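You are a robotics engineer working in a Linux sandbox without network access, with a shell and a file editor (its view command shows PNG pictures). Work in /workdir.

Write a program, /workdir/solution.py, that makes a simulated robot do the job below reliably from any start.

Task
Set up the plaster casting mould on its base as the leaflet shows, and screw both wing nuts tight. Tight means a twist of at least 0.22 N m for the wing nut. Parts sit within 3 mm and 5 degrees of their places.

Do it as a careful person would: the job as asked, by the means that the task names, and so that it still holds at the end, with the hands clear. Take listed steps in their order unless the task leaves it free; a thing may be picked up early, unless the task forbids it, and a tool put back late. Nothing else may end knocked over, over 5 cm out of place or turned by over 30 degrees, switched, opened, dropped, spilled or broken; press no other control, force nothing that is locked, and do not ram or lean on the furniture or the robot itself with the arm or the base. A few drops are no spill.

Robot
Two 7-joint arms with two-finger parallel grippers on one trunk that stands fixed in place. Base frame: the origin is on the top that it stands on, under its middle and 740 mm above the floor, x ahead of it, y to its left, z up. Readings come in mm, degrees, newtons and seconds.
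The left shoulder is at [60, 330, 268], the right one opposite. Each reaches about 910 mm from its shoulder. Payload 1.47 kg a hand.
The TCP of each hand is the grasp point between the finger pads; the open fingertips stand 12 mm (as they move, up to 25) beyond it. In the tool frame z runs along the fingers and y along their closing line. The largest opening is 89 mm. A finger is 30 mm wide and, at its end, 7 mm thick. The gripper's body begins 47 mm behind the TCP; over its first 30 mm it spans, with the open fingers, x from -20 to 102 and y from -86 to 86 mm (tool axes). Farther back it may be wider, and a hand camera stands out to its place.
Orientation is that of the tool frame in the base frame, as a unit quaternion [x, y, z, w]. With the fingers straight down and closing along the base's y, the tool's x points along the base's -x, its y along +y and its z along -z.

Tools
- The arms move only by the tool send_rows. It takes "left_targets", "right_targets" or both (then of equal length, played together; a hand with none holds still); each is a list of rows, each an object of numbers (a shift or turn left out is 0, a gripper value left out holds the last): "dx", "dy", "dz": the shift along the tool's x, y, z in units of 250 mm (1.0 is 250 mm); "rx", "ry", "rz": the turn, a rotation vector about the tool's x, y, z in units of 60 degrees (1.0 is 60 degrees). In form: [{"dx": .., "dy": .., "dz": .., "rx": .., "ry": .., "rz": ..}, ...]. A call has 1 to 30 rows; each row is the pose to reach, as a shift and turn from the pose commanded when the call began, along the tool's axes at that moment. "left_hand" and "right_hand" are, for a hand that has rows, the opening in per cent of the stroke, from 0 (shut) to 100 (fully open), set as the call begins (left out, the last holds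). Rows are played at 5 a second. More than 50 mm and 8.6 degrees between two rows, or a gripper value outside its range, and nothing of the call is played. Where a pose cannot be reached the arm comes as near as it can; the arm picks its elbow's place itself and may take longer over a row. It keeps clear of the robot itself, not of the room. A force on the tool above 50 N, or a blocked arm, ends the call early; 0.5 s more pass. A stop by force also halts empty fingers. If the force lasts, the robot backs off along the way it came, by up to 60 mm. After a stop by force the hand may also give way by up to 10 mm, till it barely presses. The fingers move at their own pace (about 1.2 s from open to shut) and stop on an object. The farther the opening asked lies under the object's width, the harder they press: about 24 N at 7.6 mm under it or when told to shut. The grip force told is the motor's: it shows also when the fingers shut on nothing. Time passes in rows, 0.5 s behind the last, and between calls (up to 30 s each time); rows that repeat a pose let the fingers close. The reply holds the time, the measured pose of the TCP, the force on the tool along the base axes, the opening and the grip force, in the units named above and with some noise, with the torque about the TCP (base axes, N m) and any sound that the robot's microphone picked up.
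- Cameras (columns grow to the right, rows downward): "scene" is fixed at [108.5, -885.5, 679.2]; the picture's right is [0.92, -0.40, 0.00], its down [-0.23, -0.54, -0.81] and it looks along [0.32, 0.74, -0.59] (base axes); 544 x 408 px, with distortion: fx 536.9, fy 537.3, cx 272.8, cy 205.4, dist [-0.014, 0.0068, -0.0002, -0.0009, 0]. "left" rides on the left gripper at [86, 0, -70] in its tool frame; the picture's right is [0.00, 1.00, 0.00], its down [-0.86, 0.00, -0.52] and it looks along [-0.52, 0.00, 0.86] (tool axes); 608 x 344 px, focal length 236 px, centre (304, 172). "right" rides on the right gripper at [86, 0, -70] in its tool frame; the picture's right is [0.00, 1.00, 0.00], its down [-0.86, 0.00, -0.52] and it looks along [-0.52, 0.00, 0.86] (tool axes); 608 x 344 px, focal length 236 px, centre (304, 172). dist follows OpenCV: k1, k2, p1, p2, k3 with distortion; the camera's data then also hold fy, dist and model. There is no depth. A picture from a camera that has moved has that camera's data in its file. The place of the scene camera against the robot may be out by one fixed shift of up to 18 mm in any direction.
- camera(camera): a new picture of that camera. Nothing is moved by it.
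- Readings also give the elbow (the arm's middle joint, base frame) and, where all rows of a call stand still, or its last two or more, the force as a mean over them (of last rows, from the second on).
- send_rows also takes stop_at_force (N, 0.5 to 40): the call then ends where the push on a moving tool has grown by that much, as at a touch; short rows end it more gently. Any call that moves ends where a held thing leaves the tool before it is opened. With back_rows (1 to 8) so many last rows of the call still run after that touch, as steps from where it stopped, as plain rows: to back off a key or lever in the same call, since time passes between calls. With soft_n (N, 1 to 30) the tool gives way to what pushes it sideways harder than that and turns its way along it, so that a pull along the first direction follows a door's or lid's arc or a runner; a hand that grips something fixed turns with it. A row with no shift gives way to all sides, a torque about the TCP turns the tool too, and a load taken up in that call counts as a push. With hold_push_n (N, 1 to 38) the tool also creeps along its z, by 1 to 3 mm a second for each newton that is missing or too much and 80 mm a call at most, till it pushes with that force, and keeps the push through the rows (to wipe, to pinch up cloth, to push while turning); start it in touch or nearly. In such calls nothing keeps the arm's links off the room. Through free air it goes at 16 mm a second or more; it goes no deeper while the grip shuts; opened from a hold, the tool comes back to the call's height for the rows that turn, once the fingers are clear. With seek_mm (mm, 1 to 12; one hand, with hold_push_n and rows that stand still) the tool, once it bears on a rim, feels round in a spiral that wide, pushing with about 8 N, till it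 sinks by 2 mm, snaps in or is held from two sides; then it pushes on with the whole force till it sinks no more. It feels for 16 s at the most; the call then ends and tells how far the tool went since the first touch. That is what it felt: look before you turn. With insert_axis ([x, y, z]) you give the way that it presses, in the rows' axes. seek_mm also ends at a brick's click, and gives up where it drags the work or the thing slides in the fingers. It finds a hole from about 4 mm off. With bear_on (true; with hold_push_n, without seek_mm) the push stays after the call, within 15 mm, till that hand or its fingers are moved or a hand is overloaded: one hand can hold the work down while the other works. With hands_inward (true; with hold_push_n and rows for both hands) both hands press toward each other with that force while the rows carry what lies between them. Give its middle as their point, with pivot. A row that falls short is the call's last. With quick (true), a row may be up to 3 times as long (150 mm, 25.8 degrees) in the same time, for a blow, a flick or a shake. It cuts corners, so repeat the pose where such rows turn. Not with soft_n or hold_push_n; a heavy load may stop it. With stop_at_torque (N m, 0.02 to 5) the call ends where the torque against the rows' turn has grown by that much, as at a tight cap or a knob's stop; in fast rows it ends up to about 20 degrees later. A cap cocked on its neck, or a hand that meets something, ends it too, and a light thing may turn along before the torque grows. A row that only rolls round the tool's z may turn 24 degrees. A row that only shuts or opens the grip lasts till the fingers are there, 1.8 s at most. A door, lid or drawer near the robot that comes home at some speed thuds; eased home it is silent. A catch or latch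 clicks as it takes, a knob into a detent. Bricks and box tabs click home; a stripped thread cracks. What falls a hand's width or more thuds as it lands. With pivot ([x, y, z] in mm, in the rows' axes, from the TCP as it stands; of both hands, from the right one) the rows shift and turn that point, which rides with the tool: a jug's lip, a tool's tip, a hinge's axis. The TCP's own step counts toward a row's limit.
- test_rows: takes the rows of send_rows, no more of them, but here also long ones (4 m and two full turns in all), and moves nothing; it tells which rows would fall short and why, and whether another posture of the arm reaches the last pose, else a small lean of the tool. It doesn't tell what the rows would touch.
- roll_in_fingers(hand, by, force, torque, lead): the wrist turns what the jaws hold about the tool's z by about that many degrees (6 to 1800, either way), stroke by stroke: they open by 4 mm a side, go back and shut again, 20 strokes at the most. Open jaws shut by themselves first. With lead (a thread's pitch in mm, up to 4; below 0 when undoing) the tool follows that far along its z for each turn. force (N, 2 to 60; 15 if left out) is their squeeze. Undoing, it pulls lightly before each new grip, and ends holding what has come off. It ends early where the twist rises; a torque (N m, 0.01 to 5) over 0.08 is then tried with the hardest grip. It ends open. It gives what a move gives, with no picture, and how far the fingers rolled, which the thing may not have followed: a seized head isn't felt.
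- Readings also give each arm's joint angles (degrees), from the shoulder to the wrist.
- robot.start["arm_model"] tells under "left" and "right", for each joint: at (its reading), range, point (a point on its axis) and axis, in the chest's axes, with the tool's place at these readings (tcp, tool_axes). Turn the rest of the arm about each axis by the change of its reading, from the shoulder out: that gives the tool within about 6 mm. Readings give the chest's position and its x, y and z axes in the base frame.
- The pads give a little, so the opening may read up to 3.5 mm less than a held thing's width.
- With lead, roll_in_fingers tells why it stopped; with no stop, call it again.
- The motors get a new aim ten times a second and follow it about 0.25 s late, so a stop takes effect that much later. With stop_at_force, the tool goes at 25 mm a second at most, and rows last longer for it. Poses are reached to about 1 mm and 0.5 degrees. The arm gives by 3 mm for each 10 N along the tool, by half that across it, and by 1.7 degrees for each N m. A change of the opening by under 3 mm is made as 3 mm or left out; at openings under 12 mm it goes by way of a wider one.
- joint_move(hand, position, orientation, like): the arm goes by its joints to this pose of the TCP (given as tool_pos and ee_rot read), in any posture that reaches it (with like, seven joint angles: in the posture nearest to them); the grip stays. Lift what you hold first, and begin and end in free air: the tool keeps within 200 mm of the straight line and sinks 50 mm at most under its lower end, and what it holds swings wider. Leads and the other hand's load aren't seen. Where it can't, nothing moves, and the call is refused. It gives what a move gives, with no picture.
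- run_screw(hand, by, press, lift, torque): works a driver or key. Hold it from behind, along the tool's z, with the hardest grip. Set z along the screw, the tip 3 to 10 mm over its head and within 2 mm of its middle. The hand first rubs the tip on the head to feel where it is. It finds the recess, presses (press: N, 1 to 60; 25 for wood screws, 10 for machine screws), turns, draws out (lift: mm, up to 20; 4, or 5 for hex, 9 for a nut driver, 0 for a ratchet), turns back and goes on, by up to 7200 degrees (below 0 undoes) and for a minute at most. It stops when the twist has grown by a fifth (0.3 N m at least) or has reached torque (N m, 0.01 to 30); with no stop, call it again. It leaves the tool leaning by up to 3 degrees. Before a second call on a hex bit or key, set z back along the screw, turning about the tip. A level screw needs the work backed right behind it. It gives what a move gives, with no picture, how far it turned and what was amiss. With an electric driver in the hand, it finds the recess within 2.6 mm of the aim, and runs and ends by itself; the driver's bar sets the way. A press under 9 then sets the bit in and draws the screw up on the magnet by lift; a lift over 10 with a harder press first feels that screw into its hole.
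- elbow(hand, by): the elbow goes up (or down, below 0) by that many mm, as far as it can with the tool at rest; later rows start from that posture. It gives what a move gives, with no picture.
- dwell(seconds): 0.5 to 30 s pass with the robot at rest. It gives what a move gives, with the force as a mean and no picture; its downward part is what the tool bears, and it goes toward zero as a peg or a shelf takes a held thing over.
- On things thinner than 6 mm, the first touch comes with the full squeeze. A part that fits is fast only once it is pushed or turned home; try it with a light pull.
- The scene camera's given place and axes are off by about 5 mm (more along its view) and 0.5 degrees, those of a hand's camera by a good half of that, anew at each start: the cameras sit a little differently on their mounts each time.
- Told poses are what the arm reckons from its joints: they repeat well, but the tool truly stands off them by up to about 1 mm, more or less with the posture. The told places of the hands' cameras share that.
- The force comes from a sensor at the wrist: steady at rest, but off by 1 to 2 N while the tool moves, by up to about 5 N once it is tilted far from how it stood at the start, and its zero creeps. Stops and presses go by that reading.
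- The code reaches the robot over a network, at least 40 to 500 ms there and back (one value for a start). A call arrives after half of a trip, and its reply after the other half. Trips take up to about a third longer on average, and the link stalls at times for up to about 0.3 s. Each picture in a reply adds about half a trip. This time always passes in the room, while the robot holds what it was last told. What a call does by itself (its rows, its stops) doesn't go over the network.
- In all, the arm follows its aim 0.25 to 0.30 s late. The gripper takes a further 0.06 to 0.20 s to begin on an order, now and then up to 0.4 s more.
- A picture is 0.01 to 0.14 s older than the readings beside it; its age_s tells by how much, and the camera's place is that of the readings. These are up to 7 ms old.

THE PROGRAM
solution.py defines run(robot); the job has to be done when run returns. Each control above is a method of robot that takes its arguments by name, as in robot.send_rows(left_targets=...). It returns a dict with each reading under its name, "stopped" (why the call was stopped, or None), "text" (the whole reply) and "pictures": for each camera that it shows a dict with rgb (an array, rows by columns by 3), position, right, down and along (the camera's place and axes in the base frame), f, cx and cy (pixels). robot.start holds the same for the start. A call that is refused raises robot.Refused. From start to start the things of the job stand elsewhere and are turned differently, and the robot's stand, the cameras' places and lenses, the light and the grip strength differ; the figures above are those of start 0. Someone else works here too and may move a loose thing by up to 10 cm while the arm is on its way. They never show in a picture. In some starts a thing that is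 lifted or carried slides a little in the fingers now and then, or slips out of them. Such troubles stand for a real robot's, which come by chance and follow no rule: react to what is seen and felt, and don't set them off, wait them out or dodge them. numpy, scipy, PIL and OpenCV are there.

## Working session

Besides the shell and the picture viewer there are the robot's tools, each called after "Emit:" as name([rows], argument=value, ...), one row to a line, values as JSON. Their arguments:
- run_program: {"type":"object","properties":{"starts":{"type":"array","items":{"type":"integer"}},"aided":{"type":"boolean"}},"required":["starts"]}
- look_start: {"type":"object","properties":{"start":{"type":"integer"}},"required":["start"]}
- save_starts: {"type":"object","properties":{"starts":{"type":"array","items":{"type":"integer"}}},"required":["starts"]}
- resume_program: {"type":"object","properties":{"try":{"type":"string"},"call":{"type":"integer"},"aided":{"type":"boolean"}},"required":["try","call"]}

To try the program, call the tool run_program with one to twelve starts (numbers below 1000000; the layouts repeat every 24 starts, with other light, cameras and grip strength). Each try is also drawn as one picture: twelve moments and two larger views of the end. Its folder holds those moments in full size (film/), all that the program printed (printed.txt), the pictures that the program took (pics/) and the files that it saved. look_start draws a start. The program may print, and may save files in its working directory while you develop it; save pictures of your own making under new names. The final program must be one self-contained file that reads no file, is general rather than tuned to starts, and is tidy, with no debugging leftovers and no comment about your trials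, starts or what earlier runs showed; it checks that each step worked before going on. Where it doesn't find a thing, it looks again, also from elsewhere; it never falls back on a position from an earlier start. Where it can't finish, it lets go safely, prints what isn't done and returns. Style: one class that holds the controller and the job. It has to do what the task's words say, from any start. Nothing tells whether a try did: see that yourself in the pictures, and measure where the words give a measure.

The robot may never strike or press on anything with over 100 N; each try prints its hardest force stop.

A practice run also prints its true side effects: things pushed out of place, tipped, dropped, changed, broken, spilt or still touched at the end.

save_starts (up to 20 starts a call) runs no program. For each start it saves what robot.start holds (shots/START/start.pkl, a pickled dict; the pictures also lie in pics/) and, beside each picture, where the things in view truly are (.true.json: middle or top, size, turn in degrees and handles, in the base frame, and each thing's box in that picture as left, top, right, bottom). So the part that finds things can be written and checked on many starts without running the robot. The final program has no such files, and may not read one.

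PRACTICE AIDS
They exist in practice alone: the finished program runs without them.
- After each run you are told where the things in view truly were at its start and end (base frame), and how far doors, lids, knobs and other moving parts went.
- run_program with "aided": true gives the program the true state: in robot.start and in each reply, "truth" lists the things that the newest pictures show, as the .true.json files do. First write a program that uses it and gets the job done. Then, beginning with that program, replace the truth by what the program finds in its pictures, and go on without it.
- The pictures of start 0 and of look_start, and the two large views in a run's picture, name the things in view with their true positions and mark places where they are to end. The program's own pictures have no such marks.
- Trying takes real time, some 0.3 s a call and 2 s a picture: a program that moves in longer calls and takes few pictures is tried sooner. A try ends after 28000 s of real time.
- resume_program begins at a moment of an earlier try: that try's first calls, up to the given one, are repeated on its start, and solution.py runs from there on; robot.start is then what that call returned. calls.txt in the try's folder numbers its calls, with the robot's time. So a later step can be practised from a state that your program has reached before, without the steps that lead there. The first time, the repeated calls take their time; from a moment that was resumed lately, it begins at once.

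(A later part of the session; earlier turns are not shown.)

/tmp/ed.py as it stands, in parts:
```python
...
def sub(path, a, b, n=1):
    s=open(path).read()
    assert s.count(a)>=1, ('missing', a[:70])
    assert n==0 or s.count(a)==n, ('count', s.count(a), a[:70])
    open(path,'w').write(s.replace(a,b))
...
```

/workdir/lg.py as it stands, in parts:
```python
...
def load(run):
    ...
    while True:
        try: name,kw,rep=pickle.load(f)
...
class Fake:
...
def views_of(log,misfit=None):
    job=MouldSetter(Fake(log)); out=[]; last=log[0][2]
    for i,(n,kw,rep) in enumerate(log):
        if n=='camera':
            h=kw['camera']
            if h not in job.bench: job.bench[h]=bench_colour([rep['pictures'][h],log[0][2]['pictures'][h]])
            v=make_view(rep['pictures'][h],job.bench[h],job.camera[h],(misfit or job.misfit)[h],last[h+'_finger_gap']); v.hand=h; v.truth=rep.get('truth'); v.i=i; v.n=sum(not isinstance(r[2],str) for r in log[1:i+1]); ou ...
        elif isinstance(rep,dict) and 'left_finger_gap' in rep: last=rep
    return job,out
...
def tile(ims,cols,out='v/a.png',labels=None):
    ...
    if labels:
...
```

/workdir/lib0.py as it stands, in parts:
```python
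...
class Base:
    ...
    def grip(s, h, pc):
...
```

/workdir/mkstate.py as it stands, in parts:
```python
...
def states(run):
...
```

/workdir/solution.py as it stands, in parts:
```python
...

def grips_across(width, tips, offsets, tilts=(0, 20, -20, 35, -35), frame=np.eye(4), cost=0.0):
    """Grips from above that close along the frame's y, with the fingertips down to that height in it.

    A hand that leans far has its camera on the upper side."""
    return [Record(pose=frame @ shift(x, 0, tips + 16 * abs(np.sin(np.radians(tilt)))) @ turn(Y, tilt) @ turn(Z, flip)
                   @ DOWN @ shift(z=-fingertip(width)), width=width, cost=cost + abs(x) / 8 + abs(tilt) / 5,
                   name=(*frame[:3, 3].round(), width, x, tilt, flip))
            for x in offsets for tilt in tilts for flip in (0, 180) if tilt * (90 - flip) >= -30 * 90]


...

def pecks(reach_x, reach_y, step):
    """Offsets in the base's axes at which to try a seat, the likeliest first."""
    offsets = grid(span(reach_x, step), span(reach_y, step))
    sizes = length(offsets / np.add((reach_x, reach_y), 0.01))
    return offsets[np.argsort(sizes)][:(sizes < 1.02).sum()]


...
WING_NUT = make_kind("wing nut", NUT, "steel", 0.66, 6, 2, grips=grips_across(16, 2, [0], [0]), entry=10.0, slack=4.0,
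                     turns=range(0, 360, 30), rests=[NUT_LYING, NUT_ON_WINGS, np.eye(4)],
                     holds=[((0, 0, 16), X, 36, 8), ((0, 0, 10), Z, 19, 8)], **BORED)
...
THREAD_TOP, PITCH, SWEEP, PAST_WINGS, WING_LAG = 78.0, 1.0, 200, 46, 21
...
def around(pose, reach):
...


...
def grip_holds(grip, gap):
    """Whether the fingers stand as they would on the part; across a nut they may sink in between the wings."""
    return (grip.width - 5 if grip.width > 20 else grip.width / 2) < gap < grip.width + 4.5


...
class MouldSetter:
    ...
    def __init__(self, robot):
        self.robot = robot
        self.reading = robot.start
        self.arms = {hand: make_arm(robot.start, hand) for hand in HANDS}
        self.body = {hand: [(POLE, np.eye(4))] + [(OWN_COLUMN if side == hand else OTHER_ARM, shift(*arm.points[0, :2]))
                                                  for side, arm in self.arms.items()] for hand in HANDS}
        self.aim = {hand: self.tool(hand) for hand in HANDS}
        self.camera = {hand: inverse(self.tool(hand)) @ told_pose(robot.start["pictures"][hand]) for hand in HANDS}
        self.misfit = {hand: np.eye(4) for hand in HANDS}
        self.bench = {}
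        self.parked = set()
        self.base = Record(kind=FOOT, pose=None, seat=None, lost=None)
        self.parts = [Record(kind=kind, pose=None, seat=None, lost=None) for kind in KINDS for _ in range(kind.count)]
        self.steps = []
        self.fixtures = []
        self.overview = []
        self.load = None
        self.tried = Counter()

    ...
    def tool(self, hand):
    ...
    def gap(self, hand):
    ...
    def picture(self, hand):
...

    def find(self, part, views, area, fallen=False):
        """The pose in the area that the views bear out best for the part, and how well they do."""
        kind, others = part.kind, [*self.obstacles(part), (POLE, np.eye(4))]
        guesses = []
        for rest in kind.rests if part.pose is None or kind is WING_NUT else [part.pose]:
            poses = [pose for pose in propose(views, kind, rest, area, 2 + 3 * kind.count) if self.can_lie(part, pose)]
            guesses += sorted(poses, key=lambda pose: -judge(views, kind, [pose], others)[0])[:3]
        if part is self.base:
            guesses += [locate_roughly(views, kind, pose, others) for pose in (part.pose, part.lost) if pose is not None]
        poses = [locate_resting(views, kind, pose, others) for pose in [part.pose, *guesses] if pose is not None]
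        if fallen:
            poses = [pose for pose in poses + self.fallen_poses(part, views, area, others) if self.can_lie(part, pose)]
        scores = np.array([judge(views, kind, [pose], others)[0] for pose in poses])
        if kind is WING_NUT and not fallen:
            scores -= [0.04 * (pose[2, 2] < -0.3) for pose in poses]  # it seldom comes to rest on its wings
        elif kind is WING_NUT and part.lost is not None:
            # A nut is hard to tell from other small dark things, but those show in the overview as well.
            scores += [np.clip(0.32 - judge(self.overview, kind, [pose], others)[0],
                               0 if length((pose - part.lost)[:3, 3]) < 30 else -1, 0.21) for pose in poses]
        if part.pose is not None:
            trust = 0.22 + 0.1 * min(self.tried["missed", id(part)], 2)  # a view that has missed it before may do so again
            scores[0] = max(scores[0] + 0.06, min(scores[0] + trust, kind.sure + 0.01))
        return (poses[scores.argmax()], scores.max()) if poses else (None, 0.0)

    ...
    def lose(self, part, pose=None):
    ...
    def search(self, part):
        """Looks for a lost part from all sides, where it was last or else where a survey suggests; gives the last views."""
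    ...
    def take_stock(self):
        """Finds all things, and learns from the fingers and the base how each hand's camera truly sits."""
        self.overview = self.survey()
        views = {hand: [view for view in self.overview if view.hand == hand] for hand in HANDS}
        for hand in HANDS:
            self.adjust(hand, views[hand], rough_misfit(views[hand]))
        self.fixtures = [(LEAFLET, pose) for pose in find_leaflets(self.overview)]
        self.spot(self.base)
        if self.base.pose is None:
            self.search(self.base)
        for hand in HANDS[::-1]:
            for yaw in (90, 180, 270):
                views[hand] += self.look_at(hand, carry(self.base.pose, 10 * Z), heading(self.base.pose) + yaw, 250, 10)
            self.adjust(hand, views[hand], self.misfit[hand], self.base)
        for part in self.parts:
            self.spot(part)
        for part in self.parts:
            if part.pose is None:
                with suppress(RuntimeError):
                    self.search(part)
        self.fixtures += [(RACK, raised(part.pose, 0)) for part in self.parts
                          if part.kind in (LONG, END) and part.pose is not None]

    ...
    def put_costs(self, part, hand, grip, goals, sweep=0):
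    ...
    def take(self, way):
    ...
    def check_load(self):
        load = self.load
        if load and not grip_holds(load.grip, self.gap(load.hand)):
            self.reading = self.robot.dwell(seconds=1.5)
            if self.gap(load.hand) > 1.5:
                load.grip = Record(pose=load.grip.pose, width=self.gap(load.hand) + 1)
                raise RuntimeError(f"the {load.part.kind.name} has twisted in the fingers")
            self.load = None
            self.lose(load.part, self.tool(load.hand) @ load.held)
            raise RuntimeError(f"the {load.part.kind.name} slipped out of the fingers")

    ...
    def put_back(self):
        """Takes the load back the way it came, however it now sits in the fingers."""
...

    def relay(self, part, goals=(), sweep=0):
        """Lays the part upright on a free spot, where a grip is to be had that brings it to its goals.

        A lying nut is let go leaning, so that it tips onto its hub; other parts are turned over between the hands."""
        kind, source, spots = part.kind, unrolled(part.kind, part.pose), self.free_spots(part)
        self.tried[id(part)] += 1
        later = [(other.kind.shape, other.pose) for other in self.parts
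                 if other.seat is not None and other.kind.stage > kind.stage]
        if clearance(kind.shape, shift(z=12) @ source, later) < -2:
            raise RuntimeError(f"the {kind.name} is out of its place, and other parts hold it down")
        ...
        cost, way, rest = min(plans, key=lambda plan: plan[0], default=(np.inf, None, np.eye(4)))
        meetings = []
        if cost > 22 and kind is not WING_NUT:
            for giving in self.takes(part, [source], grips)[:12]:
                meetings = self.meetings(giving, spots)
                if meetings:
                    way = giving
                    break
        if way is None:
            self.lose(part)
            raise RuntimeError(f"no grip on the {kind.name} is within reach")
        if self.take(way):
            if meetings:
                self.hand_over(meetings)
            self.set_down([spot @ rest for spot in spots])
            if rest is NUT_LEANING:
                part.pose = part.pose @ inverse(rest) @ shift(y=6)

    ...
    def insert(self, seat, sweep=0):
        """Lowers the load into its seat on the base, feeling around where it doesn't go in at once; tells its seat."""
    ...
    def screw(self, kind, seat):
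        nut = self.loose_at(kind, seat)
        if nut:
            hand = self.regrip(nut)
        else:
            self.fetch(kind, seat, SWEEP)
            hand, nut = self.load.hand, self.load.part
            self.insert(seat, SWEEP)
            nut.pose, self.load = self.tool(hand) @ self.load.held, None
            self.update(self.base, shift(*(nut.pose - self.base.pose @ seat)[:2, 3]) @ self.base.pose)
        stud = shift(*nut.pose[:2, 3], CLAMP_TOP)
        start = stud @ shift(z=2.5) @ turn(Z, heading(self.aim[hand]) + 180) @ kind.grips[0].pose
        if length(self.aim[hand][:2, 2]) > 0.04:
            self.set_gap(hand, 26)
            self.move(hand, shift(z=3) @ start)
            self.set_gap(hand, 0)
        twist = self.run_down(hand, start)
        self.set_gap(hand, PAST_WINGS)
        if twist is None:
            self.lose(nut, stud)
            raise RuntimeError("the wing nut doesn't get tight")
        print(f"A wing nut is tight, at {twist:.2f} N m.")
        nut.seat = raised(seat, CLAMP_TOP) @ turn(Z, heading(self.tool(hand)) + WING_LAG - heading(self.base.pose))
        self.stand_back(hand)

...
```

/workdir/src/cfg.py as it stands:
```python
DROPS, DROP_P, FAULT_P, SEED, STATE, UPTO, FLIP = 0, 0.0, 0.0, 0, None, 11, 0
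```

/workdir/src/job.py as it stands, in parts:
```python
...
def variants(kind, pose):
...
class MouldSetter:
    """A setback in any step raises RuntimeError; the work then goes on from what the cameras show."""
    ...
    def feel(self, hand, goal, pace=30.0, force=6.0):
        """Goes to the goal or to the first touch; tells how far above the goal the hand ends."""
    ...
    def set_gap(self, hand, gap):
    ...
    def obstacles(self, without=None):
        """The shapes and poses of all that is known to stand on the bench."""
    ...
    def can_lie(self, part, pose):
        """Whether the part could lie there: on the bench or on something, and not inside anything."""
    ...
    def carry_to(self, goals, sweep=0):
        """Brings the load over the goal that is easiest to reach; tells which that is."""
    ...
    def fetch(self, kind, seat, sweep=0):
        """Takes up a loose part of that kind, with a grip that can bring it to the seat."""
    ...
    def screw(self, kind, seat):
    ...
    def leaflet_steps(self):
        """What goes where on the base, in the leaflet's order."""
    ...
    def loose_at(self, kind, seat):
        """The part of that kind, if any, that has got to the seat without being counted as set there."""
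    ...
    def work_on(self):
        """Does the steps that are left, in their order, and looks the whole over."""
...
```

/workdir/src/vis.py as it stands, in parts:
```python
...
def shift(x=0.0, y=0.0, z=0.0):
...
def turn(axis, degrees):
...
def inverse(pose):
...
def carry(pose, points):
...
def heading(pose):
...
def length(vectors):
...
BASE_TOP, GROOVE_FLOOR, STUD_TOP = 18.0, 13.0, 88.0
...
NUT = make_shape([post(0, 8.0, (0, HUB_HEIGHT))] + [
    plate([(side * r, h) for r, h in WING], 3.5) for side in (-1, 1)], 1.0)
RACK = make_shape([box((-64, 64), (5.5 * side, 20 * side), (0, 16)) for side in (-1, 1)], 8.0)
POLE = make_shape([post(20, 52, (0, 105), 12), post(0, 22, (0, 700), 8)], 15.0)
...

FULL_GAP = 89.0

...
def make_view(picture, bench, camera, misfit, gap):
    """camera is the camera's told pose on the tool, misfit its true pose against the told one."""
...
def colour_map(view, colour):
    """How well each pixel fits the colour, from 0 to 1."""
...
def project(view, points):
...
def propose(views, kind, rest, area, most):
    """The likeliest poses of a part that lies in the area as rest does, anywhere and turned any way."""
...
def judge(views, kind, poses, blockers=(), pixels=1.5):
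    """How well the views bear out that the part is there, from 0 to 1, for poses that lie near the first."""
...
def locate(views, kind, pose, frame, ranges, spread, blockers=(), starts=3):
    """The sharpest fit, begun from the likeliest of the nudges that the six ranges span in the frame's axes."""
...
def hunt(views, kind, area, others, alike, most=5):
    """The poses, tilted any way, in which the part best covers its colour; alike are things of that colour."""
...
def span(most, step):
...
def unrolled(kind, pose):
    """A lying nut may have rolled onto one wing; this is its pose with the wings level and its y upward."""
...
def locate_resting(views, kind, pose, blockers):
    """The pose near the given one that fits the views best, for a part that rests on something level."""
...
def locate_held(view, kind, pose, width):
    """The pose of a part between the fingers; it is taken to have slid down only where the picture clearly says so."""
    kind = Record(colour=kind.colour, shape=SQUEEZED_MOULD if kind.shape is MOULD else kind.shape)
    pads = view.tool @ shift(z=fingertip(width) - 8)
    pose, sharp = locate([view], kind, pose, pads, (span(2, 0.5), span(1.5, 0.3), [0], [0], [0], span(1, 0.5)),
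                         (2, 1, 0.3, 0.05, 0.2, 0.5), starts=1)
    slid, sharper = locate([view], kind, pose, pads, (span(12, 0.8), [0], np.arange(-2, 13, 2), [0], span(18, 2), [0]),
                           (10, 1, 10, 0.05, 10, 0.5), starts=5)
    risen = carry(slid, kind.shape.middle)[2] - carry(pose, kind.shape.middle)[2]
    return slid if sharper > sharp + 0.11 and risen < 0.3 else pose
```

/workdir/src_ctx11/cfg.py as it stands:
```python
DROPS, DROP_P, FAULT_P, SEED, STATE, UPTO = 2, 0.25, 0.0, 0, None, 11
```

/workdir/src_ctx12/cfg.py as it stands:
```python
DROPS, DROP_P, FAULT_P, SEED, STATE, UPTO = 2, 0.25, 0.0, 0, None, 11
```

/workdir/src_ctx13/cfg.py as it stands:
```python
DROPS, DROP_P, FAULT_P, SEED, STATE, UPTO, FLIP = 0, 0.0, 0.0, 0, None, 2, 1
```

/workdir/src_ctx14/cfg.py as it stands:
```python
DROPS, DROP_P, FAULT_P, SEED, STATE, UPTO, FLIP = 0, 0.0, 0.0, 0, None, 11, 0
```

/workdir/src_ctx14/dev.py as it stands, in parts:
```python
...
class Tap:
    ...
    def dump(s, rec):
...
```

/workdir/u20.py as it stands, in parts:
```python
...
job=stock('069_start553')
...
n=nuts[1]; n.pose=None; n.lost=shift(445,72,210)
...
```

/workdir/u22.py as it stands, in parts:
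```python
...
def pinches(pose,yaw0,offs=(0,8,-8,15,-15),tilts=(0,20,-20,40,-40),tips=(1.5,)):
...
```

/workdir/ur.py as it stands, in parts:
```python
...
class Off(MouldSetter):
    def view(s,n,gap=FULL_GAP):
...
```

```bash
cd /workdir; cp -r src src_066; grep -n "def locate_held" -A 14 src/vis.py | tail -5; python - <<'E'
exec(open('/tmp/ed.py').read())
# survey
sub(J,'''            # A nut is hard to tell from other small dark things, but those show in the overview as well.
            scores += [np.clip(0.32 - judge(self.overview, kind, [pose], others)[0],
                               0 if length((pose - part.lost)[:3, 3]) < 30 else -1, 0.21) for pose in poses]
''','''            scores += [self.novelty(part, pose, others) for pose in poses]
''')
sub(J,'''    def find(self, part, views, area, fallen=False):
''','''    def novelty(self, nut, pose, others):
        """A bonus or penalty for a lost nut's pose: other small dark things look like a nut, but show in the overview too."""
        vacated = any(length(carry(pose - first, NUT.middle)) < 30 for first in self.first_nuts)
        shown = 0.0 if vacated else judge(self.overview, WING_NUT, [pose], others)[0]
        return np.clip(0.32 - shown, 0 if length((pose - nut.lost)[:3, 3]) < 30 else -1, 0.21)

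    def find(self, part, views, area, fallen=False):
''')
sub(J,'''        self.overview = []
''','''        self.overview = []
        self.first_nuts = []
''')
sub(J,'''        self.fixtures += [(RACK,''','''        self.first_nuts = [part.pose for part in self.parts if part.kind is WING_NUT and part.pose is not None]
        self.fixtures += [(RACK,''')
# grips
sub(J,'''    A hand that leans far has its camera on the upper side."""
''','''    A hand that leans far has its camera on the upper side. Across a nut the fingers may sink in between the wings."""
    least = least or (width - 5 if width > 20 else width / 2)
''')
sub(J,'frame=np.eye(4), cost=0.0):','frame=np.eye(4), cost=0.0, least=None):')
sub(J,'width=width, cost=cost + abs(x)','width=width, least=least, cost=cost + abs(x)')
sub(J,'''    """Whether the fingers stand as they would on the part; across a nut they may sink in between the wings."""
    return (grip.width - 5 if grip.width > 20 else grip.width / 2) < gap < grip.width + 4.5
''','''    """Whether the fingers stand as they would on the part."""
    return grip.least < gap < grip.width + 4.5
''')
sub(J,'''            if self.gap(load.hand) > 1.5:
                load.grip = Record(pose=load.grip.pose, width=self.gap(load.hand) + 1)
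''','''            if self.gap(load.hand) > EMPTY_GAP:
                load.grip = Record(pose=load.grip.pose, width=self.gap(load.hand) + 1, least=EMPTY_GAP)
''')
sub(V,'FULL_GAP = 89.0','EMPTY_GAP, FULL_GAP = 1.5, 89.0')
sub(J,'''def pecks(''','''def pinches(pose, source, yaw):
    """Grips on a nut in the pose, given against source, that close from any side and let it turn between the fingers."""
    grips = []
    for more in range(0, 180, 15):
        corners = carry(turn(Z, -yaw - more) @ pose, NUT.corners)
        low, high = corners.min(0), corners.max(0)
        frame = inverse(source) @ turn(Z, yaw + more) @ shift(*(low + high)[:2] / 2, low[2])
        for tips in (1.5, 7):
            grips += grips_across(round(high[1] - low[1]), tips, span(14, 7), span(40, 20), frame, tips / 2, EMPTY_GAP)
    return grips


def pecks(''')
sub(J,'''        if way is None:
            self.lose(part)
            raise RuntimeError(f"no grip on the {kind.name} is within reach")
        if self.take(way):
''','''        if way is None:
            self.dislodge(part, spots)
        elif self.take(way):
''')
sub(J,'''    def relay(self, part, goals=(), sweep=0):
''','''    def dislodge(self, part, spots):
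        """Pinches a nut in a nook wherever the fingers find room, lets it down on a free spot and sees how it lies there."""
        source = unrolled(part.kind, part.pose)
        rest = shift(*-source[:2, 3], -carry(part.pose, part.kind.shape.corners)[:, 2].min()) @ source
        goals = [spot @ rest for spot in spots]
        ways = self.ways(part, [source], goals, pinches(part.pose, source, heading(self.base.pose)) * (part.kind is WING_NUT))
        if not ways:
            self.lose(part)
            raise RuntimeError(f"no grip on the {part.kind.name} is within reach")
        if self.take(ways[0]):
            self.load.source = goals[self.put_costs(part, ways[0].hand, ways[0].grip, goals).argmin()]
            self.put_back()
            self.lose(part)
            self.search(part)

    def relay(self, part, goals=(), sweep=0):
''')
# askew
sub(V,'''    return slid if sharper > sharp + 0.11 and risen < 0.3 else pose
''','''    return slid if sharper > sharp + 0.11 and risen < 0.3 else pose


def held_on_its_side(view, kind, pose, width):
    """Whether the view shows a nut on its side between the fingers, rather than about in the pose."""
    middle, poses = pose @ shift(*NUT.middle), [locate_held(view, kind, pose, width)]
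    ranges = span(6, 1.5), span(1.5, 1.5), span(3, 1.5), span(10, 10), [0], [0]
    for tilt in (90, -90, 121, -121):
        poses.append(locate([view], kind, middle @ turn(X, tilt) @ shift(*-NUT.middle), middle, ranges, (3, 1, 2, 8, 3, 3))[0])
    upright, *sideways = (judge([view], kind, [pose])[0] for pose in poses)
    return max(sideways) > upright + 0.08
''')
sub(J,'''            hand, nut = self.load.hand, self.load.part
            self.insert(seat, SWEEP)
''','''            hand, nut = self.load.hand, self.load.part
            if held_on_its_side(self.picture(hand), kind, self.tool(hand) @ self.load.held, self.load.grip.width):
                self.put_back()
                self.lose(nut)
                raise RuntimeError("the wing nut is askew in the fingers")
            self.insert(seat, SWEEP)
''')
E
python build.py; awk 'length>130' solution.py; python -c "import ast;ast.parse(open('solution.py').read())"; cp solution.py /tmp/new.py; cp final_066.py solution.py
cat >> u20.py <<'E'
job.first_nuts=first
print('---')
pose,score=job.find(n,views,around(n.lost,170),True)
for k in (335,338,888,890,896,902):
    v=job.view(k,15.8); print(k,held_on_its_side(v,WING_NUT,v.tool@inverse(WING_NUT.grips[0].pose),16))
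E
python u20.py | sed -n '/---/,$p'; python mkstate.py 056_start511; python mkstate.py 053_start181; grep -n "TAKE wing" runs/056_start511/log.txt runs/053_start181/log.txt runs/053_start175/log.txt
```

```text
675-                         (2, 1, 0.3, 0.05, 0.2, 0.5), starts=1)
676-    slid, sharper = locate([view], kind, pose, pads, (span(12, 0.8), [0], np.arange(-2, 13, 2), [0], span(18, 2), [0]),
677-                           (10, 1, 10, 0.05, 10, 0.5), starts=5)
678-    risen = carry(slid, kind.shape.middle)[2] - carry(pose, kind.shape.middle)[2]
679-    return slid if sharper > sharp + 0.11 and risen < 0.3 else pose
---
    wing nut [431.3  65.3  12.  118.4 121. ] 0.80
    wing nut [430.6  66.6   8.  114.   90. ] 0.69
    wing nut [436.6  66.1  -0.  140.5   0. ] 0.60
    wing nut [321.  -86.2  77.7 177.   14.4] 0.59
    wing nut [442.6  76.5  12.  -63.3 121. ] 0.57
335 False
338 False
888 True
890 True
896 True
902 True
[32, 33, 55, 77, 105, 129, 153, 177, 199, 236, 259, 292, 314, 327, 348, 458, 604]
[101, 156, 232, 233, 241, 256, 307, 321, 356]
runs/056_start511/log.txt:136:TAKE wing nut right grip [  0.  16.  16. -69.  69.  69.] gap 43 cost 10.9 #259
runs/056_start511/log.txt:141:TAKE wing nut left grip [-0.  0. 27.  0. -0.  0.] gap 38 cost 10.8 #279
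runs/056_start511/log.txt:151:TAKE wing nut left grip [  0.  -0.  27.   0.  -0. 180.] gap 38 cost 11.7 #314
runs/056_start511/log.txt:161:TAKE wing nut right grip [-0.  0. 27.  0. -0.  0.] gap 38 cost 14.2 #348
runs/056_start511/log.txt:195:TAKE wing nut right grip [  0.  16.  16. -69.  69.  69.] gap 58 cost 4.8 #458
runs/056_start511/log.txt:200:TAKE wing nut right grip [-0.  0. 27.  0. -0.  0.] gap 38 cost 5.5 #478
```

```bash
cd /workdir; python - <<'E'
exec(open('/tmp/ed.py').read())
sub(J,'''        ways = self.ways(part, [source], goals, pinches(part.pose, source, heading(self.base.pose)) * (part.kind is WING_NUT))
''','''        grips = pinches(part.pose, source, heading(self.base.pose)) if part.kind is WING_NUT else []
        ways = self.ways(part, [source], goals, grips)
''')
E
cat > src/x_drop.py <<'E'
def _screw(s, kind, seat):
    if s.loose_at(kind, seat) or s.drops >= DROPS: return MouldSetter.screw(s, kind, seat)
    s.fetch(kind, seat, SWEEP)
    load = s.load; h = load.hand
    print('HELD AGAIN after', s.drops, 'askew', held_on_its_side(s.picture(h), kind, s.tool(h) @ load.held, 16), 't', s.reading['t'], 'real', round(_time.time()-T0))
    for _ in range(20):
        zone = s.drops % 3
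        p = (s.rng.choice([-1, 1]) * s.rng.uniform(85, 115), s.rng.choice([-1, 1]) * s.rng.uniform(22, 48)) if zone != 1 else (s.rng.uniform(-55, 55), s.rng.choice([-29, 29]))
        goal = s.base.pose @ shift(*p, 72)
        try: goal = variants(kind, goal)[s.carry_to(variants(kind, goal))]; break
        except RuntimeError:
            if not s.load: raise
    s.feel(h, goal @ inverse(load.held))
    s.drops += 1
    print('#%d' % s.robot.n, 'INJECTED DROP at', np.round(p))
    s.load = None; s.set_gap(h, 26); s.lose(load.part, goal); raise RuntimeError('injected drop')
def _search(s, part):
    try: return MouldSetter.search(s, part)
    finally:
        inv = inverse(s.base.pose)
        print('   in base: est', None if part.pose is None else carry(inv @ part.pose, NUT.middle).round(), 'true', [(carry(inv, t['centre']).round(), t.get('tilt')) for t in s.robot.truth or [] if t['name'] == 'wing nut'])
def _dislodge(s, part, spots):
    print('DISLODGE'); return MouldSetter.dislodge(s, part, spots)
def _work(s):
    if not s.first_nuts: s.first_nuts = [p.pose for p in s.parts if p.kind is WING_NUT and p.pose is not None]
    MouldSetter.work_on(s)
T0 = _time.time()
Dev.screw, Dev.search, Dev.dislodge, Dev.work_on = _screw, _search, _dislodge, _work
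MOST_SETBACKS = 16
E
python mkstate.py 056_start511 259; echo "DROPS, DROP_P, FAULT_P, SEED, STATE, UPTO, FLIP = 5, 0.0, 0.0, 1, '056_start511_259', 10, 0" > src/cfg.py; python build.py dev cfg main x_drop; sed -n 257,261p runs/056_start511/calls.txt; grep -c REFUSED runs/056_start511/log.txt; head -3 runs/056_start511/calls.txt
```

```text
257 554.9 s send_rows
258 555.9 s send_rows
259 556.0 s camera
260 562.2 s send_rows
261 563.2 s send_rows
10
1 3.5 s joint_move
2 7.7 s joint_move
3 7.7 s camera
```

Emit:
resume_program(try="056_start511", call=259, aided=true)

```text
start 511: the program ran to its end; ended at 2630 s after 721 calls; force stops 0; side effects: none; picture: runs/072_start511/film.png
truly, at the start (base frame, mm): mould base middle [237.0, -166.0, 44.0], turned -87.0 degrees; pink bead mould middle [228.0, 21.0, 10.0], turned -3.0 degrees; blue dentil mould middle [179.0, 141.0, 10.0], turned -80.0 degrees; long board middle [417.0, -165.0, 31.0], turned -90.0 degrees; long board middle [457.0, -165.0, 31.0], turned -90.0 degrees; long board middle [497.0, -165.0, 31.0], turned -90.0 degrees; end board middle [280.0, -354.0, 28.0], turned 0.0 degrees; clamp block middle [423.0, -338.0, 27.0], turned 114.0 degrees; end board middle [280.0, -396.0, 28.0], turned 0.0 degrees; clamp block middle [478.0, -443.0, 27.0], turned 57.0 degrees; wing nut middle [370.0, -45.0, 8.0], turned -124.0 degrees; wing nut middle [383.0, 119.0, 8.0], turned 153.0 degrees; mould leaflet middle [618.0, -155.0, 133.0], turned -91.0 degrees; dimmer knob middle [320.0, 240.0, 7.0], turned -90.0 degrees; dimmer knob middle [260.0, 240.0, 7.0], turned -90.0 degrees; dimmer knob middle [320.0, 294.0, 7.0], turned -90.0 degrees
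truly, at the end (base frame, mm): mould base middle [237.0, -170.0, 44.0], turned -87.0 degrees; pink bead mould middle [208.0, -171.0, 28.0], turned -87.0 degrees; blue dentil mould middle [266.0, -168.0, 28.0], turned 93.0 degrees; long board middle [237.0, -170.0, 38.0], turned 93.0 degrees; long board middle [295.0, -166.0, 38.0], turned 93.0 degrees; long board middle [179.0, -173.0, 38.0], turned 93.0 degrees; end board middle [232.0, -99.0, 40.0], turned -177.0 degrees; clamp block middle [231.0, -73.0, 45.0], turned -86.0 degrees; end board middle [241.0, -240.0, 40.0], turned 3.0 degrees; clamp block middle [243.0, -266.0, 45.0], turned 94.0 degrees; wing nut middle [279.0, -281.0, 28.0], turned -177.0 degrees; wing nut middle [263.0, -252.0, 30.0], turned 172.0 degrees; dimmer knob middle [320.0, 294.0, 7.0], turned -90.0 degrees; dimmer knob middle [260.0, 294.0, 7.0], turned -90.0 degrees; grid frame middle [363.0, 494.0, 4.0], turned -90.0 degrees; cover plate middle [447.0, 487.0, 10.0], turned -90.0 degrees
END t 2629.8 real 1730 cpu 1021 setbacks 16 drops 3 Not set or not tight: wing nut
```

```bash
cd /workdir; cut -c1-230 runs/072_start511/log.txt | grep -v "follow\|held \[" | head -150
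```

```text
TAKE wing nut right grip [  0.  16.  16. -69.  69.  69.] gap 43 cost 10.9 #1
TAKE wing nut left grip [-0.  0. 27.  0. -0.  0.] gap 38 cost 10.8 #20
HELD AGAIN after 0 askew False t 625.1 real 299
#35 INJECTED DROP at [-114.  -36.]
#36 LOSE wing nut [ 279.5 -280.9   72.7 -176.8]
Setback: injected drop
#51 FIND base [ 237.5 -169.5    0.6   93.3] tilt0 0.77 [0.77 0.33]
#51 FIND wing nut [ 116.5 -360.9   11.9 -139.3] tilt122 0.34 [0.31 0.31]
#66 FIND wing nut [ 239.9 -292.5   73.6  130.4] tilt40 0.51 [0.47 0.39]
   REFUSED joint_move it found no way there; nothing moved
   REFUSED joint_move it found no way there; nothing moved
   REFUSED joint_move it found no way there; nothing moved
   REFUSED joint_move it found no way there; nothing moved
   REFUSED joint_move it found no way there; nothing moved
   REFUSED joint_move it found no way there; nothing moved
   REFUSED joint_move it found no way there; nothing moved
#83 FIND base [ 237.5 -169.8    0.6   93.3] tilt0 0.77 [0.77 0.37]
#83 FIND wing nut [ 252.2 -286.6   77.8  174.4] tilt13 0.47 [0.46 0.35]
   in base: est None true [(array([-113.,  -35.,   28.]), 0), (array([ 280., -162.,    7.]), 90)]
Setback: the wing nut is not to be seen
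#95 FIND base [ 237.6 -169.8    0.5   93.2] tilt0 0.77 [0.77 0.27]
#95 FIND wing nut [ 250.2 -278.6   88.8  141.6] tilt147 0.45 [0.39 0.39]
#109 FIND wing nut [ 240.  -290.    73.1  -53. ] tilt34 0.46 [0.45 0.38]
   REFUSED joint_move it found no way there; nothing moved
   REFUSED joint_move it found no way there; nothing moved
#121 FIND base [ 237.6 -169.5    0.5   93.2] tilt0 0.77 [0.77 0.33]
#121 FIND wing nut [ 249.1 -288.7   82.2 -140.5] tilt34 0.46 [0.44 0.33]
   in base: est None true [(array([-114.,  -35.,   28.]), 0), (array([ 280., -161.,    7.]), 90)]
Setback: the wing nut is not to be seen
#133 FIND base [ 237.7 -169.7    0.4   93.3] tilt0 0.80 [0.8 0.3]
#133 FIND wing nut [ 253.  -285.3   95.1  157.4] tilt163 0.43 [0.42 0.37]
#147 FIND wing nut [ 250.7 -283.6   95.2 -134.8] tilt156 0.52 [0.51 0.39]
   REFUSED joint_move it found no way there; nothing moved
   REFUSED joint_move it found no way there; nothing moved
   REFUSED joint_move it found no way there; nothing moved
#160 FIND base [ 237.4 -169.7    0.5   93.3] tilt0 0.78 [0.78 0.29]
#160 FIND wing nut [ 242.7 -286.3   93.7  -45.6] tilt178 0.43 [0.36 0.36]
   in base: est None true [(array([-113.,  -35.,   28.]), 0), (array([ 280., -162.,    7.]), 90)]
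Setback: the wing nut is not to be seen
   REFUSED joint_move it found no way there; nothing moved
   REFUSED joint_move it found no way there; nothing moved
#174 FIND base [ 237.5 -169.7    0.5   93.3] tilt0 0.77 [0.77 0.33]
#174 FIND wing nut [ 249.4 -287.3   70.5 -135.9] tilt19 0.45 [0.31 0.31]
#188 FIND wing nut [ 250.9 -284.7   91.6 -136. ] tilt158 0.52 [0.51 0.5 ]
#200 FIND base [ 237.1 -169.6    0.4   93.4] tilt0 0.77 [0.77 0.29]
#200 FIND wing nut [ 247.5 -280.1   85.3 -166.2] tilt136 0.45 [0.45 0.31]
   in base: est None true [(array([-114.,  -35.,   28.]), 0), (array([ 279., -163.,    7.]), 90)]
Setback: the wing nut is not to be seen
   REFUSED joint_move it found no way there; nothing moved
#213 FIND base [ 237.4 -169.9    0.4   93.2] tilt0 0.77 [0.77 0.29]
#213 FIND wing nut [ 243.8 -283.    78.   153.2] tilt0 0.39 [0.39 0.38]
#227 FIND wing nut [430.1 378.7  11.9 159.8] tilt120 0.80 [0.71 0.64]
#240 FIND wing nut [ 243.8 -283.    78.   -86.8] tilt0 0.73 [0.73 0.69]
   in base: est [-113.   -0.   88.] true [(array([-113.,  -35.,   28.]), 0), (array([ 280., -162.,    7.]), 90)]
#240 INSPECT [0.29 0.32 0.69 0.72 0.76 0.69 0.65 0.71 0.75]
#240 LOSE pink mould [ 208.4 -171.6   18.4   93.2]
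#240 LOSE blue mould [ 266.4 -168.3   18.4  -86.8]
Setback: a part has been knocked out of its place
   REFUSED joint_move it found no way there; nothing moved
   REFUSED joint_move it found no way there; nothing moved
#255 FIND base [ 237.4 -169.9    0.4   93.2] tilt0 0.76 [0.76 0.36]
#255 FIND pink mould [ 208.5 -171.6   18.5  -86.8] tilt0 0.78 [0.78 0.75]
   in base: est [ 0. 29. 28.] true [(array([-113.,  -35.,   28.]), 0), (array([ 280., -162.,    7.]), 90)]
#255 INSPECT [0.83 0.75 0.71 0.7  0.75 0.82 0.86]
#267 FIND base [ 237.2 -169.9    0.4   93.3] tilt0 0.77 [0.77 0.38]
#267 FIND blue mould [ 267.7 -167.4   20.   -86.7] tilt0 0.89 [0.88 0.85]
   in base: est [  1. -31.  30.] true [(array([-113.,  -35.,   28.]), 0), (array([ 280., -162.,    7.]), 90)]
#267 INSPECT [0.87 0.77 0.73 0.73 0.78 0.85 0.86]
#271 FIND wing nut [  90.8 -278.     8.    14.5] tilt90 0.47 [0.47 0.43]
#271 LOSE wing nut [ 243.8 -283.    78.   -86.8]
Setback: the wing nut is not where it was
   REFUSED joint_move it found no way there; nothing moved
   REFUSED joint_move it found no way there; nothing moved
#284 FIND base [ 238.  -169.8    0.4   93.2] tilt0 0.77 [0.77 0.27]
#284 FIND wing nut [ 247.6 -287.7   93.4  -45. ] tilt153 0.45 [0.39 0.35]
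#298 FIND wing nut [ 15.4 -90.4  -0.   10.3] tilt0 0.85 [0.56 0.47]
   REFUSED joint_move it found no way there; nothing moved
   REFUSED joint_move it found no way there; nothing moved
   REFUSED joint_move it found no way there; nothing moved
#310 FIND wing nut [ -10.3   45.6   12.  -178.7] tilt121 0.69 [0.4 0.4]
   in base: est [238. 235.   5.] true [(array([-113.,  -35.,   28.]), 0), (array([ 280., -161.,    7.]), 90)]
TAKE wing nut left grip [  0.  16.  16. -69.  69.  69.] gap 58 cost 5.8 #310
TAKE wing nut left grip [-0.  0. 27.  0. -0.  0.] gap 38 cost 9.8 #330
HELD AGAIN after 1 askew False t 1585.4 real 1111
#344 INJECTED DROP at [-31. -29.]
#345 LOSE wing nut [ 268.8 -199.3   72.3   63.2]
Setback: injected drop
   REFUSED joint_move it found no way there; nothing moved
#360 FIND base [ 237.5 -170.     0.4   93.3] tilt0 0.78 [0.78 0.31]
#360 FIND wing nut [ 269.  -199.3   37.  -116. ] tilt0 0.98 [0.98 0.98]
   in base: est [-31. -30.  47.] true [(array([-113.,  -35.,   28.]), 0), (array([-32., -30.,  47.]), 0)]
#360 INSPECT [0.86 0.78 0.83 0.79 0.75 0.69 0.77 0.83 0.82]
DISLODGE
TAKE wing nut left grip [ -0.   0.  26.  -0.  -0. -61.] gap 40 cost 13.1 #360
#377 LOSE wing nut [ 314.   160.     0.1 -116. ]
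#390 FIND wing nut [314.6 159.9  -0.   22.4] tilt0 0.99 [0.99 0.99]
   in base: est [325. -96.   9.] true [(array([-113.,  -35.,   28.]), 0), (array([324., -96.,   9.]), 0)]
TAKE wing nut left grip [-0.  0. 27.  0. -0.  0.] gap 38 cost 10.0 #390
HELD AGAIN after 2 askew False t 1755.1 real 1243
#404 INJECTED DROP at [-85. -29.]
#405 LOSE wing nut [ 270.9 -253.5   72.1 -176.7]
Setback: injected drop
#419 FIND base [ 237.4 -169.6    0.4   93.3] tilt0 0.77 [0.77 0.27]
#419 FIND wing nut [ 240.8 -290.2   73.1  159.6] tilt63 0.44 [0.41 0.36]
#434 FIND wing nut [ 245.3 -290.    80.8  -18.2] tilt59 0.59 [0.57 0.44]
   REFUSED joint_move it found no way there; nothing moved
   REFUSED joint_move it found no way there; nothing moved
#446 FIND base [ 237.9 -169.5    0.4   93.3] tilt0 0.77 [0.77 0.27]
#446 FIND wing nut [ 252.3 -295.8   76.9  -12.9] tilt42 0.48 [0.4  0.35]
   in base: est None true [(array([-114.,  -35.,   28.]), 0), (array([-84., -20.,  30.]), 18)]
Setback: the wing nut is not to be seen
#458 FIND base [ 237.5 -169.7    0.4   93.3] tilt0 0.78 [0.78 0.3 ]
#458 FIND wing nut [ 252.9 -288.    73.9  -19.2] tilt19 0.44 [0.42 0.35]
#472 FIND wing nut [ 249.8 -286.7   90.3   42.2] tilt154 0.52 [0.52 0.4 ]
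   REFUSED joint_move it found no way there; nothing moved
   REFUSED joint_move it found no way there; nothing moved
   REFUSED joint_move it found no way there; nothing moved
#485 FIND base [ 237.6 -169.6    0.4   93.2] tilt0 0.78 [0.78 0.33]
#485 FIND wing nut [ 252.1 -285.6   87.1 -174.7] tilt158 0.45 [0.44 0.34]
   in base: est None true [(array([-113.,  -35.,   28.]), 0), (array([-84., -21.,  30.]), 18)]
Setback: the wing nut is not to be seen
   REFUSED joint_move it found no way there; nothing moved
   REFUSED joint_move it found no way there; nothing moved
#499 FIND base [ 237.8 -169.6    0.4   93.2] tilt0 0.76 [0.76 0.29]
#499 FIND wing nut [ 250.5 -283.1   79.1 -138.7] tilt40 0.42 [0.31 0.31]
#513 FIND wing nut [ 249.4 -280.    89.9  -37.4] tilt157 0.47 [0.44 0.37]
#525 FIND base [ 237.2 -169.8    0.4   93.3] tilt0 0.77 [0.77 0.33]
#525 FIND wing nut [ 239.9 -283.5   88.9  162. ] tilt164 0.41 [0.37 0.37]
   in base: est None true [(array([-113.,  -35.,   28.]), 0), (array([-83., -21.,  30.]), 18)]
Setback: the wing nut is not to be seen
   REFUSED joint_move it found no way there; nothing moved
   REFUSED joint_move it found no way there; nothing moved
#539 FIND base [ 237.2 -169.6    0.4   93.3] tilt0 0.77 [0.77 0.28]
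#539 FIND wing nut [ 250.9 -281.6   80.7   -9.9] tilt117 0.40 [0.34 0.33]
#553 FIND wing nut [362.2 390.4   8.   76.1] tilt90 0.54 [0.45 0.44]
#566 FIND wing nut [ 256.4 -273.5   86.2  -54.6] tilt127 0.69 [0.59 0.59]
   in base: est [-108.   -6.   80.] true [(array([-114.,  -35.,   28.]), 0), (array([-84., -21.,  30.]), 18)]
#566 INSPECT [0.39 0.51 0.67 0.71 0.75 0.7  0.66 0.78 0.78]
#566 LOSE pink mould [ 208.3 -171.3   18.4   93.3]
#566 LOSE blue mould [ 266.2 -168.    18.4  -86.7]
Setback: a part has been knocked out of its place
#579 FIND base [ 237.3 -169.8    0.4   93.2] tilt0 0.77 [0.77 0.42]
#579 FIND pink mould [ 208.5 -170.9   18.4  -87.1] tilt0 0.81 [0.79 0.76]
   in base: est [ 1. 29. 28.] true [(array([-113.,  -35.,   28.]), 0), (array([-83., -21.,  30.]), 18)]
#579 INSPECT [0.84 0.79 0.74 0.72 0.74 0.84 0.86]
#591 FIND base [ 237.4 -169.7    0.4   93.3] tilt0 0.76 [0.76 0.36]
#591 FIND blue mould [ 267.  -167.4   19.1   93. ] tilt1 0.86 [0.81 0.8 ]
   in base: est [  1. -30.  29.] true [(array([-113.,  -35.,   28.]), 0), (array([-84., -21.,  30.]), 18)]
#591 INSPECT [0.88 0.78 0.77 0.74 0.76 0.83 0.85]
DISLODGE
```

```bash
cd /workdir; cut -c1-200 runs/072_start511/log.txt | grep -v "follow\|held \[\|REFUSED" | sed -n '125,175p'; cat > u25.py <<'E'
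from lg import *
from mkstate import states
run='072_start511'
d0=pickle.load(open('data/state_056_start511_259.pk','rb'))
log=load(run); log[0]=('start',{},{**d0['start'],**log[0][2],'pictures':d0['start']['pictures']})
job=MouldSetter(Fake(log)); S=states(run)
job.misfit,job.bench,job.camera=d0['misfit'],d0['bench'],d0['camera']
V={}; last=log[0][2]; n=0
for name,kw,rep in log[1:]:
    if isinstance(rep,str): continue
    n+=1
    if name=='camera' and (36<n<52 or 405<n<420 or 84<n<96):
        h=kw['camera']; v=make_view(rep['pictures'][h],job.bench[h],job.camera[h],job.misfit[h],last[h+'_finger_gap']); v.truth=rep['truth']; V[n]=v
    elif 'left_finger_gap' in rep: last=rep
pickle.dump((V,S,d0),open('/tmp/u25.pk','wb'))
print(list(V),list(S))
ims=[]
for n in [k for k in V if k<52 or k>400]:
    v=V[n]; c=project(v,np.array([279.,-281,28]) if n<400 else np.array([268.,-262,28])).astype(int)
    x,y=np.clip(c,(40,40),(568,304))
    a=np.uint8(np.clip(v.rgb[y-40:y+40,x-40:x+40,::-1],0,255)); b=np.uint8(255*colour_map(v,'steel')[y-40:y+40,x-40:x+40,None].repeat(3,2))
    ims.append(cv2.resize(np.hstack([a,b]),None,fx=3,fy=3,interpolation=cv2.INTER_CUBIC))
tile(ims,3,'/tmp/a.png')
E
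python u25.py
```

```text
#624 FIND wing nut [ 240.1 -286.4   78.7  -54.3] tilt32 0.40 [0.4  0.38]
#640 FIND base [ 237.7 -169.6    0.4   93.3] tilt0 0.78 [0.78 0.28]
#640 FIND wing nut [ 240.3 -292.7   75.5  -28.9] tilt63 0.48 [0.46 0.43]
   in base: est None true [(array([-114.,  -35.,   28.]), 0), (array([-84., -21.,  30.]), 18)]
Setback: the wing nut is not to be seen
#652 FIND base [ 237.6 -169.7    0.4   93.2] tilt0 0.78 [0.78 0.33]
#652 FIND wing nut [ 246.1 -290.4   71.4 -134.4] tilt30 0.44 [0.32 0.32]
#666 FIND wing nut [ 250.5 -281.5   72.2   59.5] tilt18 0.52 [0.51 0.41]
#680 FIND base [ 237.6 -169.7    0.4   93.3] tilt0 0.77 [0.77 0.37]
#680 FIND wing nut [ 244.2 -282.9   78.  -176.7] tilt0 0.33 [0.33 0.31]
   in base: est None true [(array([-113.,  -35.,   28.]), 0), (array([-83., -21.,  30.]), 18)]
Setback: the wing nut is not to be seen
Not set or not tight: wing nut
[41, 43, 45, 47, 49, 51, 85, 87, 89, 91, 93, 95, 409, 411, 413, 415, 417, 419] [0, 1, 36, 83, 121, 160, 200, 240, 255, 267, 271, 310, 345, 360, 390, 405, 446, 485, 525, 566, 579, 591, 596, 640]
```

View /tmp/a.png

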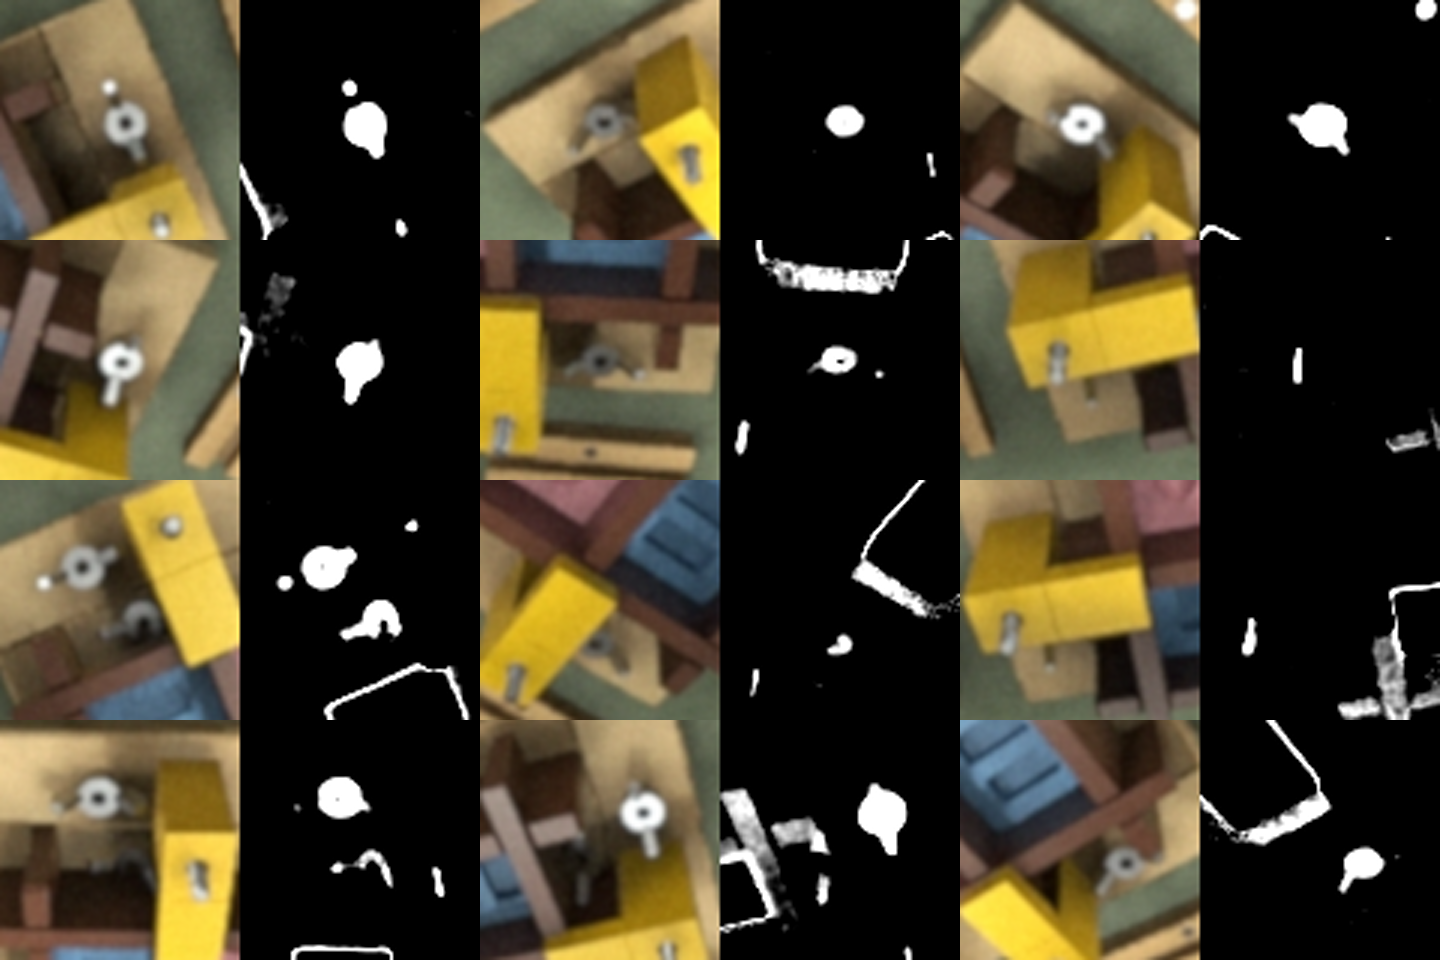

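```bash
cd /workdir; cat > u26.py <<'E'
from lg import *
V,S,d0=pickle.load(open('/tmp/u25.pk','rb'))
class Q(MouldSetter):
    def note(s,what,*a):
        if what=='find':
            part,poses,scores=a
            for i in np.argsort(scores)[::-1][:3]: print('   ',carry(inverse(s.base.pose)@poses[i],NUT.middle).round(),'tilt %.0f'%np.degrees(np.arccos(np.clip(poses[i][2,2],-1,1))),'%.2f'%scores[i])
job=Q(Record(start=d0['start']))
job.misfit,job.bench=d0['misfit'],d0['bench']; job.fixtures=[(globals()[a],b) for a,b in d0['fixtures']]; job.overview=[Record(maps={},**v) for v in d0['overview']]
def at(N):
    for p,(p.pose,p.seat,p.lost) in zip([job.base,*job.parts],S[N]['parts']): pass
    job.steps=job.leaflet_steps()[:10]
    return [p for p in job.parts if p.lost is not None][0]
if __name__=='__main__':
  for N,a,b in ((36,36,52),(83,84,96),(405,405,420)):
    nut=at(N); views=[V[k] for k in V if a<k<b]; others=[*job.obstacles(nut),(POLE,np.eye(4))]
    print('state',N)
    for level in (BASE_TOP,37):
      for rest in WING_NUT.rests:
        t=time.time()
        poses=propose(views,WING_NUT,shift(z=level)@rest,around(nut.lost,170),8)
        ok=[p for p in poses if job.can_lie(nut,p)]
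        out=[]
        for p in ok[:3]:
            q=locate_resting(views,WING_NUT,p,others); out.append((carry(inverse(job.base.pose)@q,NUT.middle).round(),round(judge(views,WING_NUT,[q],others)[0],2),round(job.novelty(nut,q,others),2),job.can_lie(nut,q)))
        print(level,round(rest[2,2],1),len(poses),out,round(time.time()-t,1))
    print('hunt',[carry(inverse(job.base.pose)@p,NUT.middle).round() for p in hunt(views,WING_NUT,around(nut.lost,170),others,[])])
E
export OMP_NUM_THREADS=1; python u26.py
```

```text
state 36
18.0 0.0 8 [(array([-120.,  -30.,   25.]), np.float64(0.46), np.float64(0.21), True), (array([-113.,  -30.,   25.]), np.float64(0.4), np.float64(0.21), True)] 1.9
18.0 -0.5 10 [(array([-117.,  -30.,   24.]), np.float64(0.52), np.float64(0.21), True), (array([-114.,  -30.,   24.]), np.float64(0.58), np.float64(0.21), True)] 1.9
18.0 1.0 4 [(array([-114.,  -35.,   27.]), np.float64(0.65), np.float64(0.21), True)] 0.7
37 0.0 8 [] 0.0
37 -0.5 14 [] 0.0
37 1.0 7 [] 0.0
hunt [array([-118.,  138.,    7.]), array([-150.,  128.,    7.]), array([-124.,  136.,    8.]), array([-141.,  129.,    8.]), array([-126.,  133.,    9.])]
state 83
18.0 0.0 8 [(array([-108.,  -30.,   26.]), np.float64(0.48), np.float64(0.21), True), (array([-114.,  -30.,   26.]), np.float64(0.44), np.float64(0.21), True)] 1.8
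18.0 -0.5 10 [(array([-116.,  -29.,   24.]), np.float64(0.45), np.float64(0.21), True), (array([-114.,  -31.,   25.]), np.float64(0.39), np.float64(0.21), True)] 1.9
18.0 1.0 3 [(array([-114.,  -35.,   28.]), np.float64(0.66), np.float64(0.21), True)] 0.7
37 0.0 12 [] 0.0
37 -0.5 16 [] 0.0
37 1.0 8 [] 0.0
hunt [array([-161.,  131.,    5.]), array([-181.,  140.,   10.]), array([-165.,  132.,    8.]), array([-190.,  146.,    7.]), array([-162.,  130.,    7.])]
state 405
18.0 0.0 16 [(array([-116.,  -33.,   26.]), np.float64(0.44), np.float64(0.21), True), (array([-114.,  -34.,   26.]), np.float64(0.4), np.float64(0.21), True), (array([ 81., -41.,  25.]), np.float64(0.31), np.float64(0.21), np.False_)] 2.4
18.0 -0.5 16 [(array([-118.,  -31.,   25.]), np.float64(0.52), np.float64(0.17), True), (array([-112.,  -30.,   25.]), np.float64(0.54), np.float64(0.21), True), (array([ 77., -33.,  24.]), np.float64(0.39), np.float64(0.21), np.False_)] 2.3
18.0 1.0 7 [(array([-113.,  -35.,   28.]), np.float64(0.66), np.float64(0.21), True)] 0.7
37 0.0 16 [] 0.0
37 -0.5 16 [] 0.0
37 1.0 8 [] 0.0
hunt [array([-163.,  131.,    8.]), array([-183.,  140.,    8.]), array([-167.,  131.,    7.]), array([-166.,  132.,    9.]), array([-110.,  144.,    8.])]
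```

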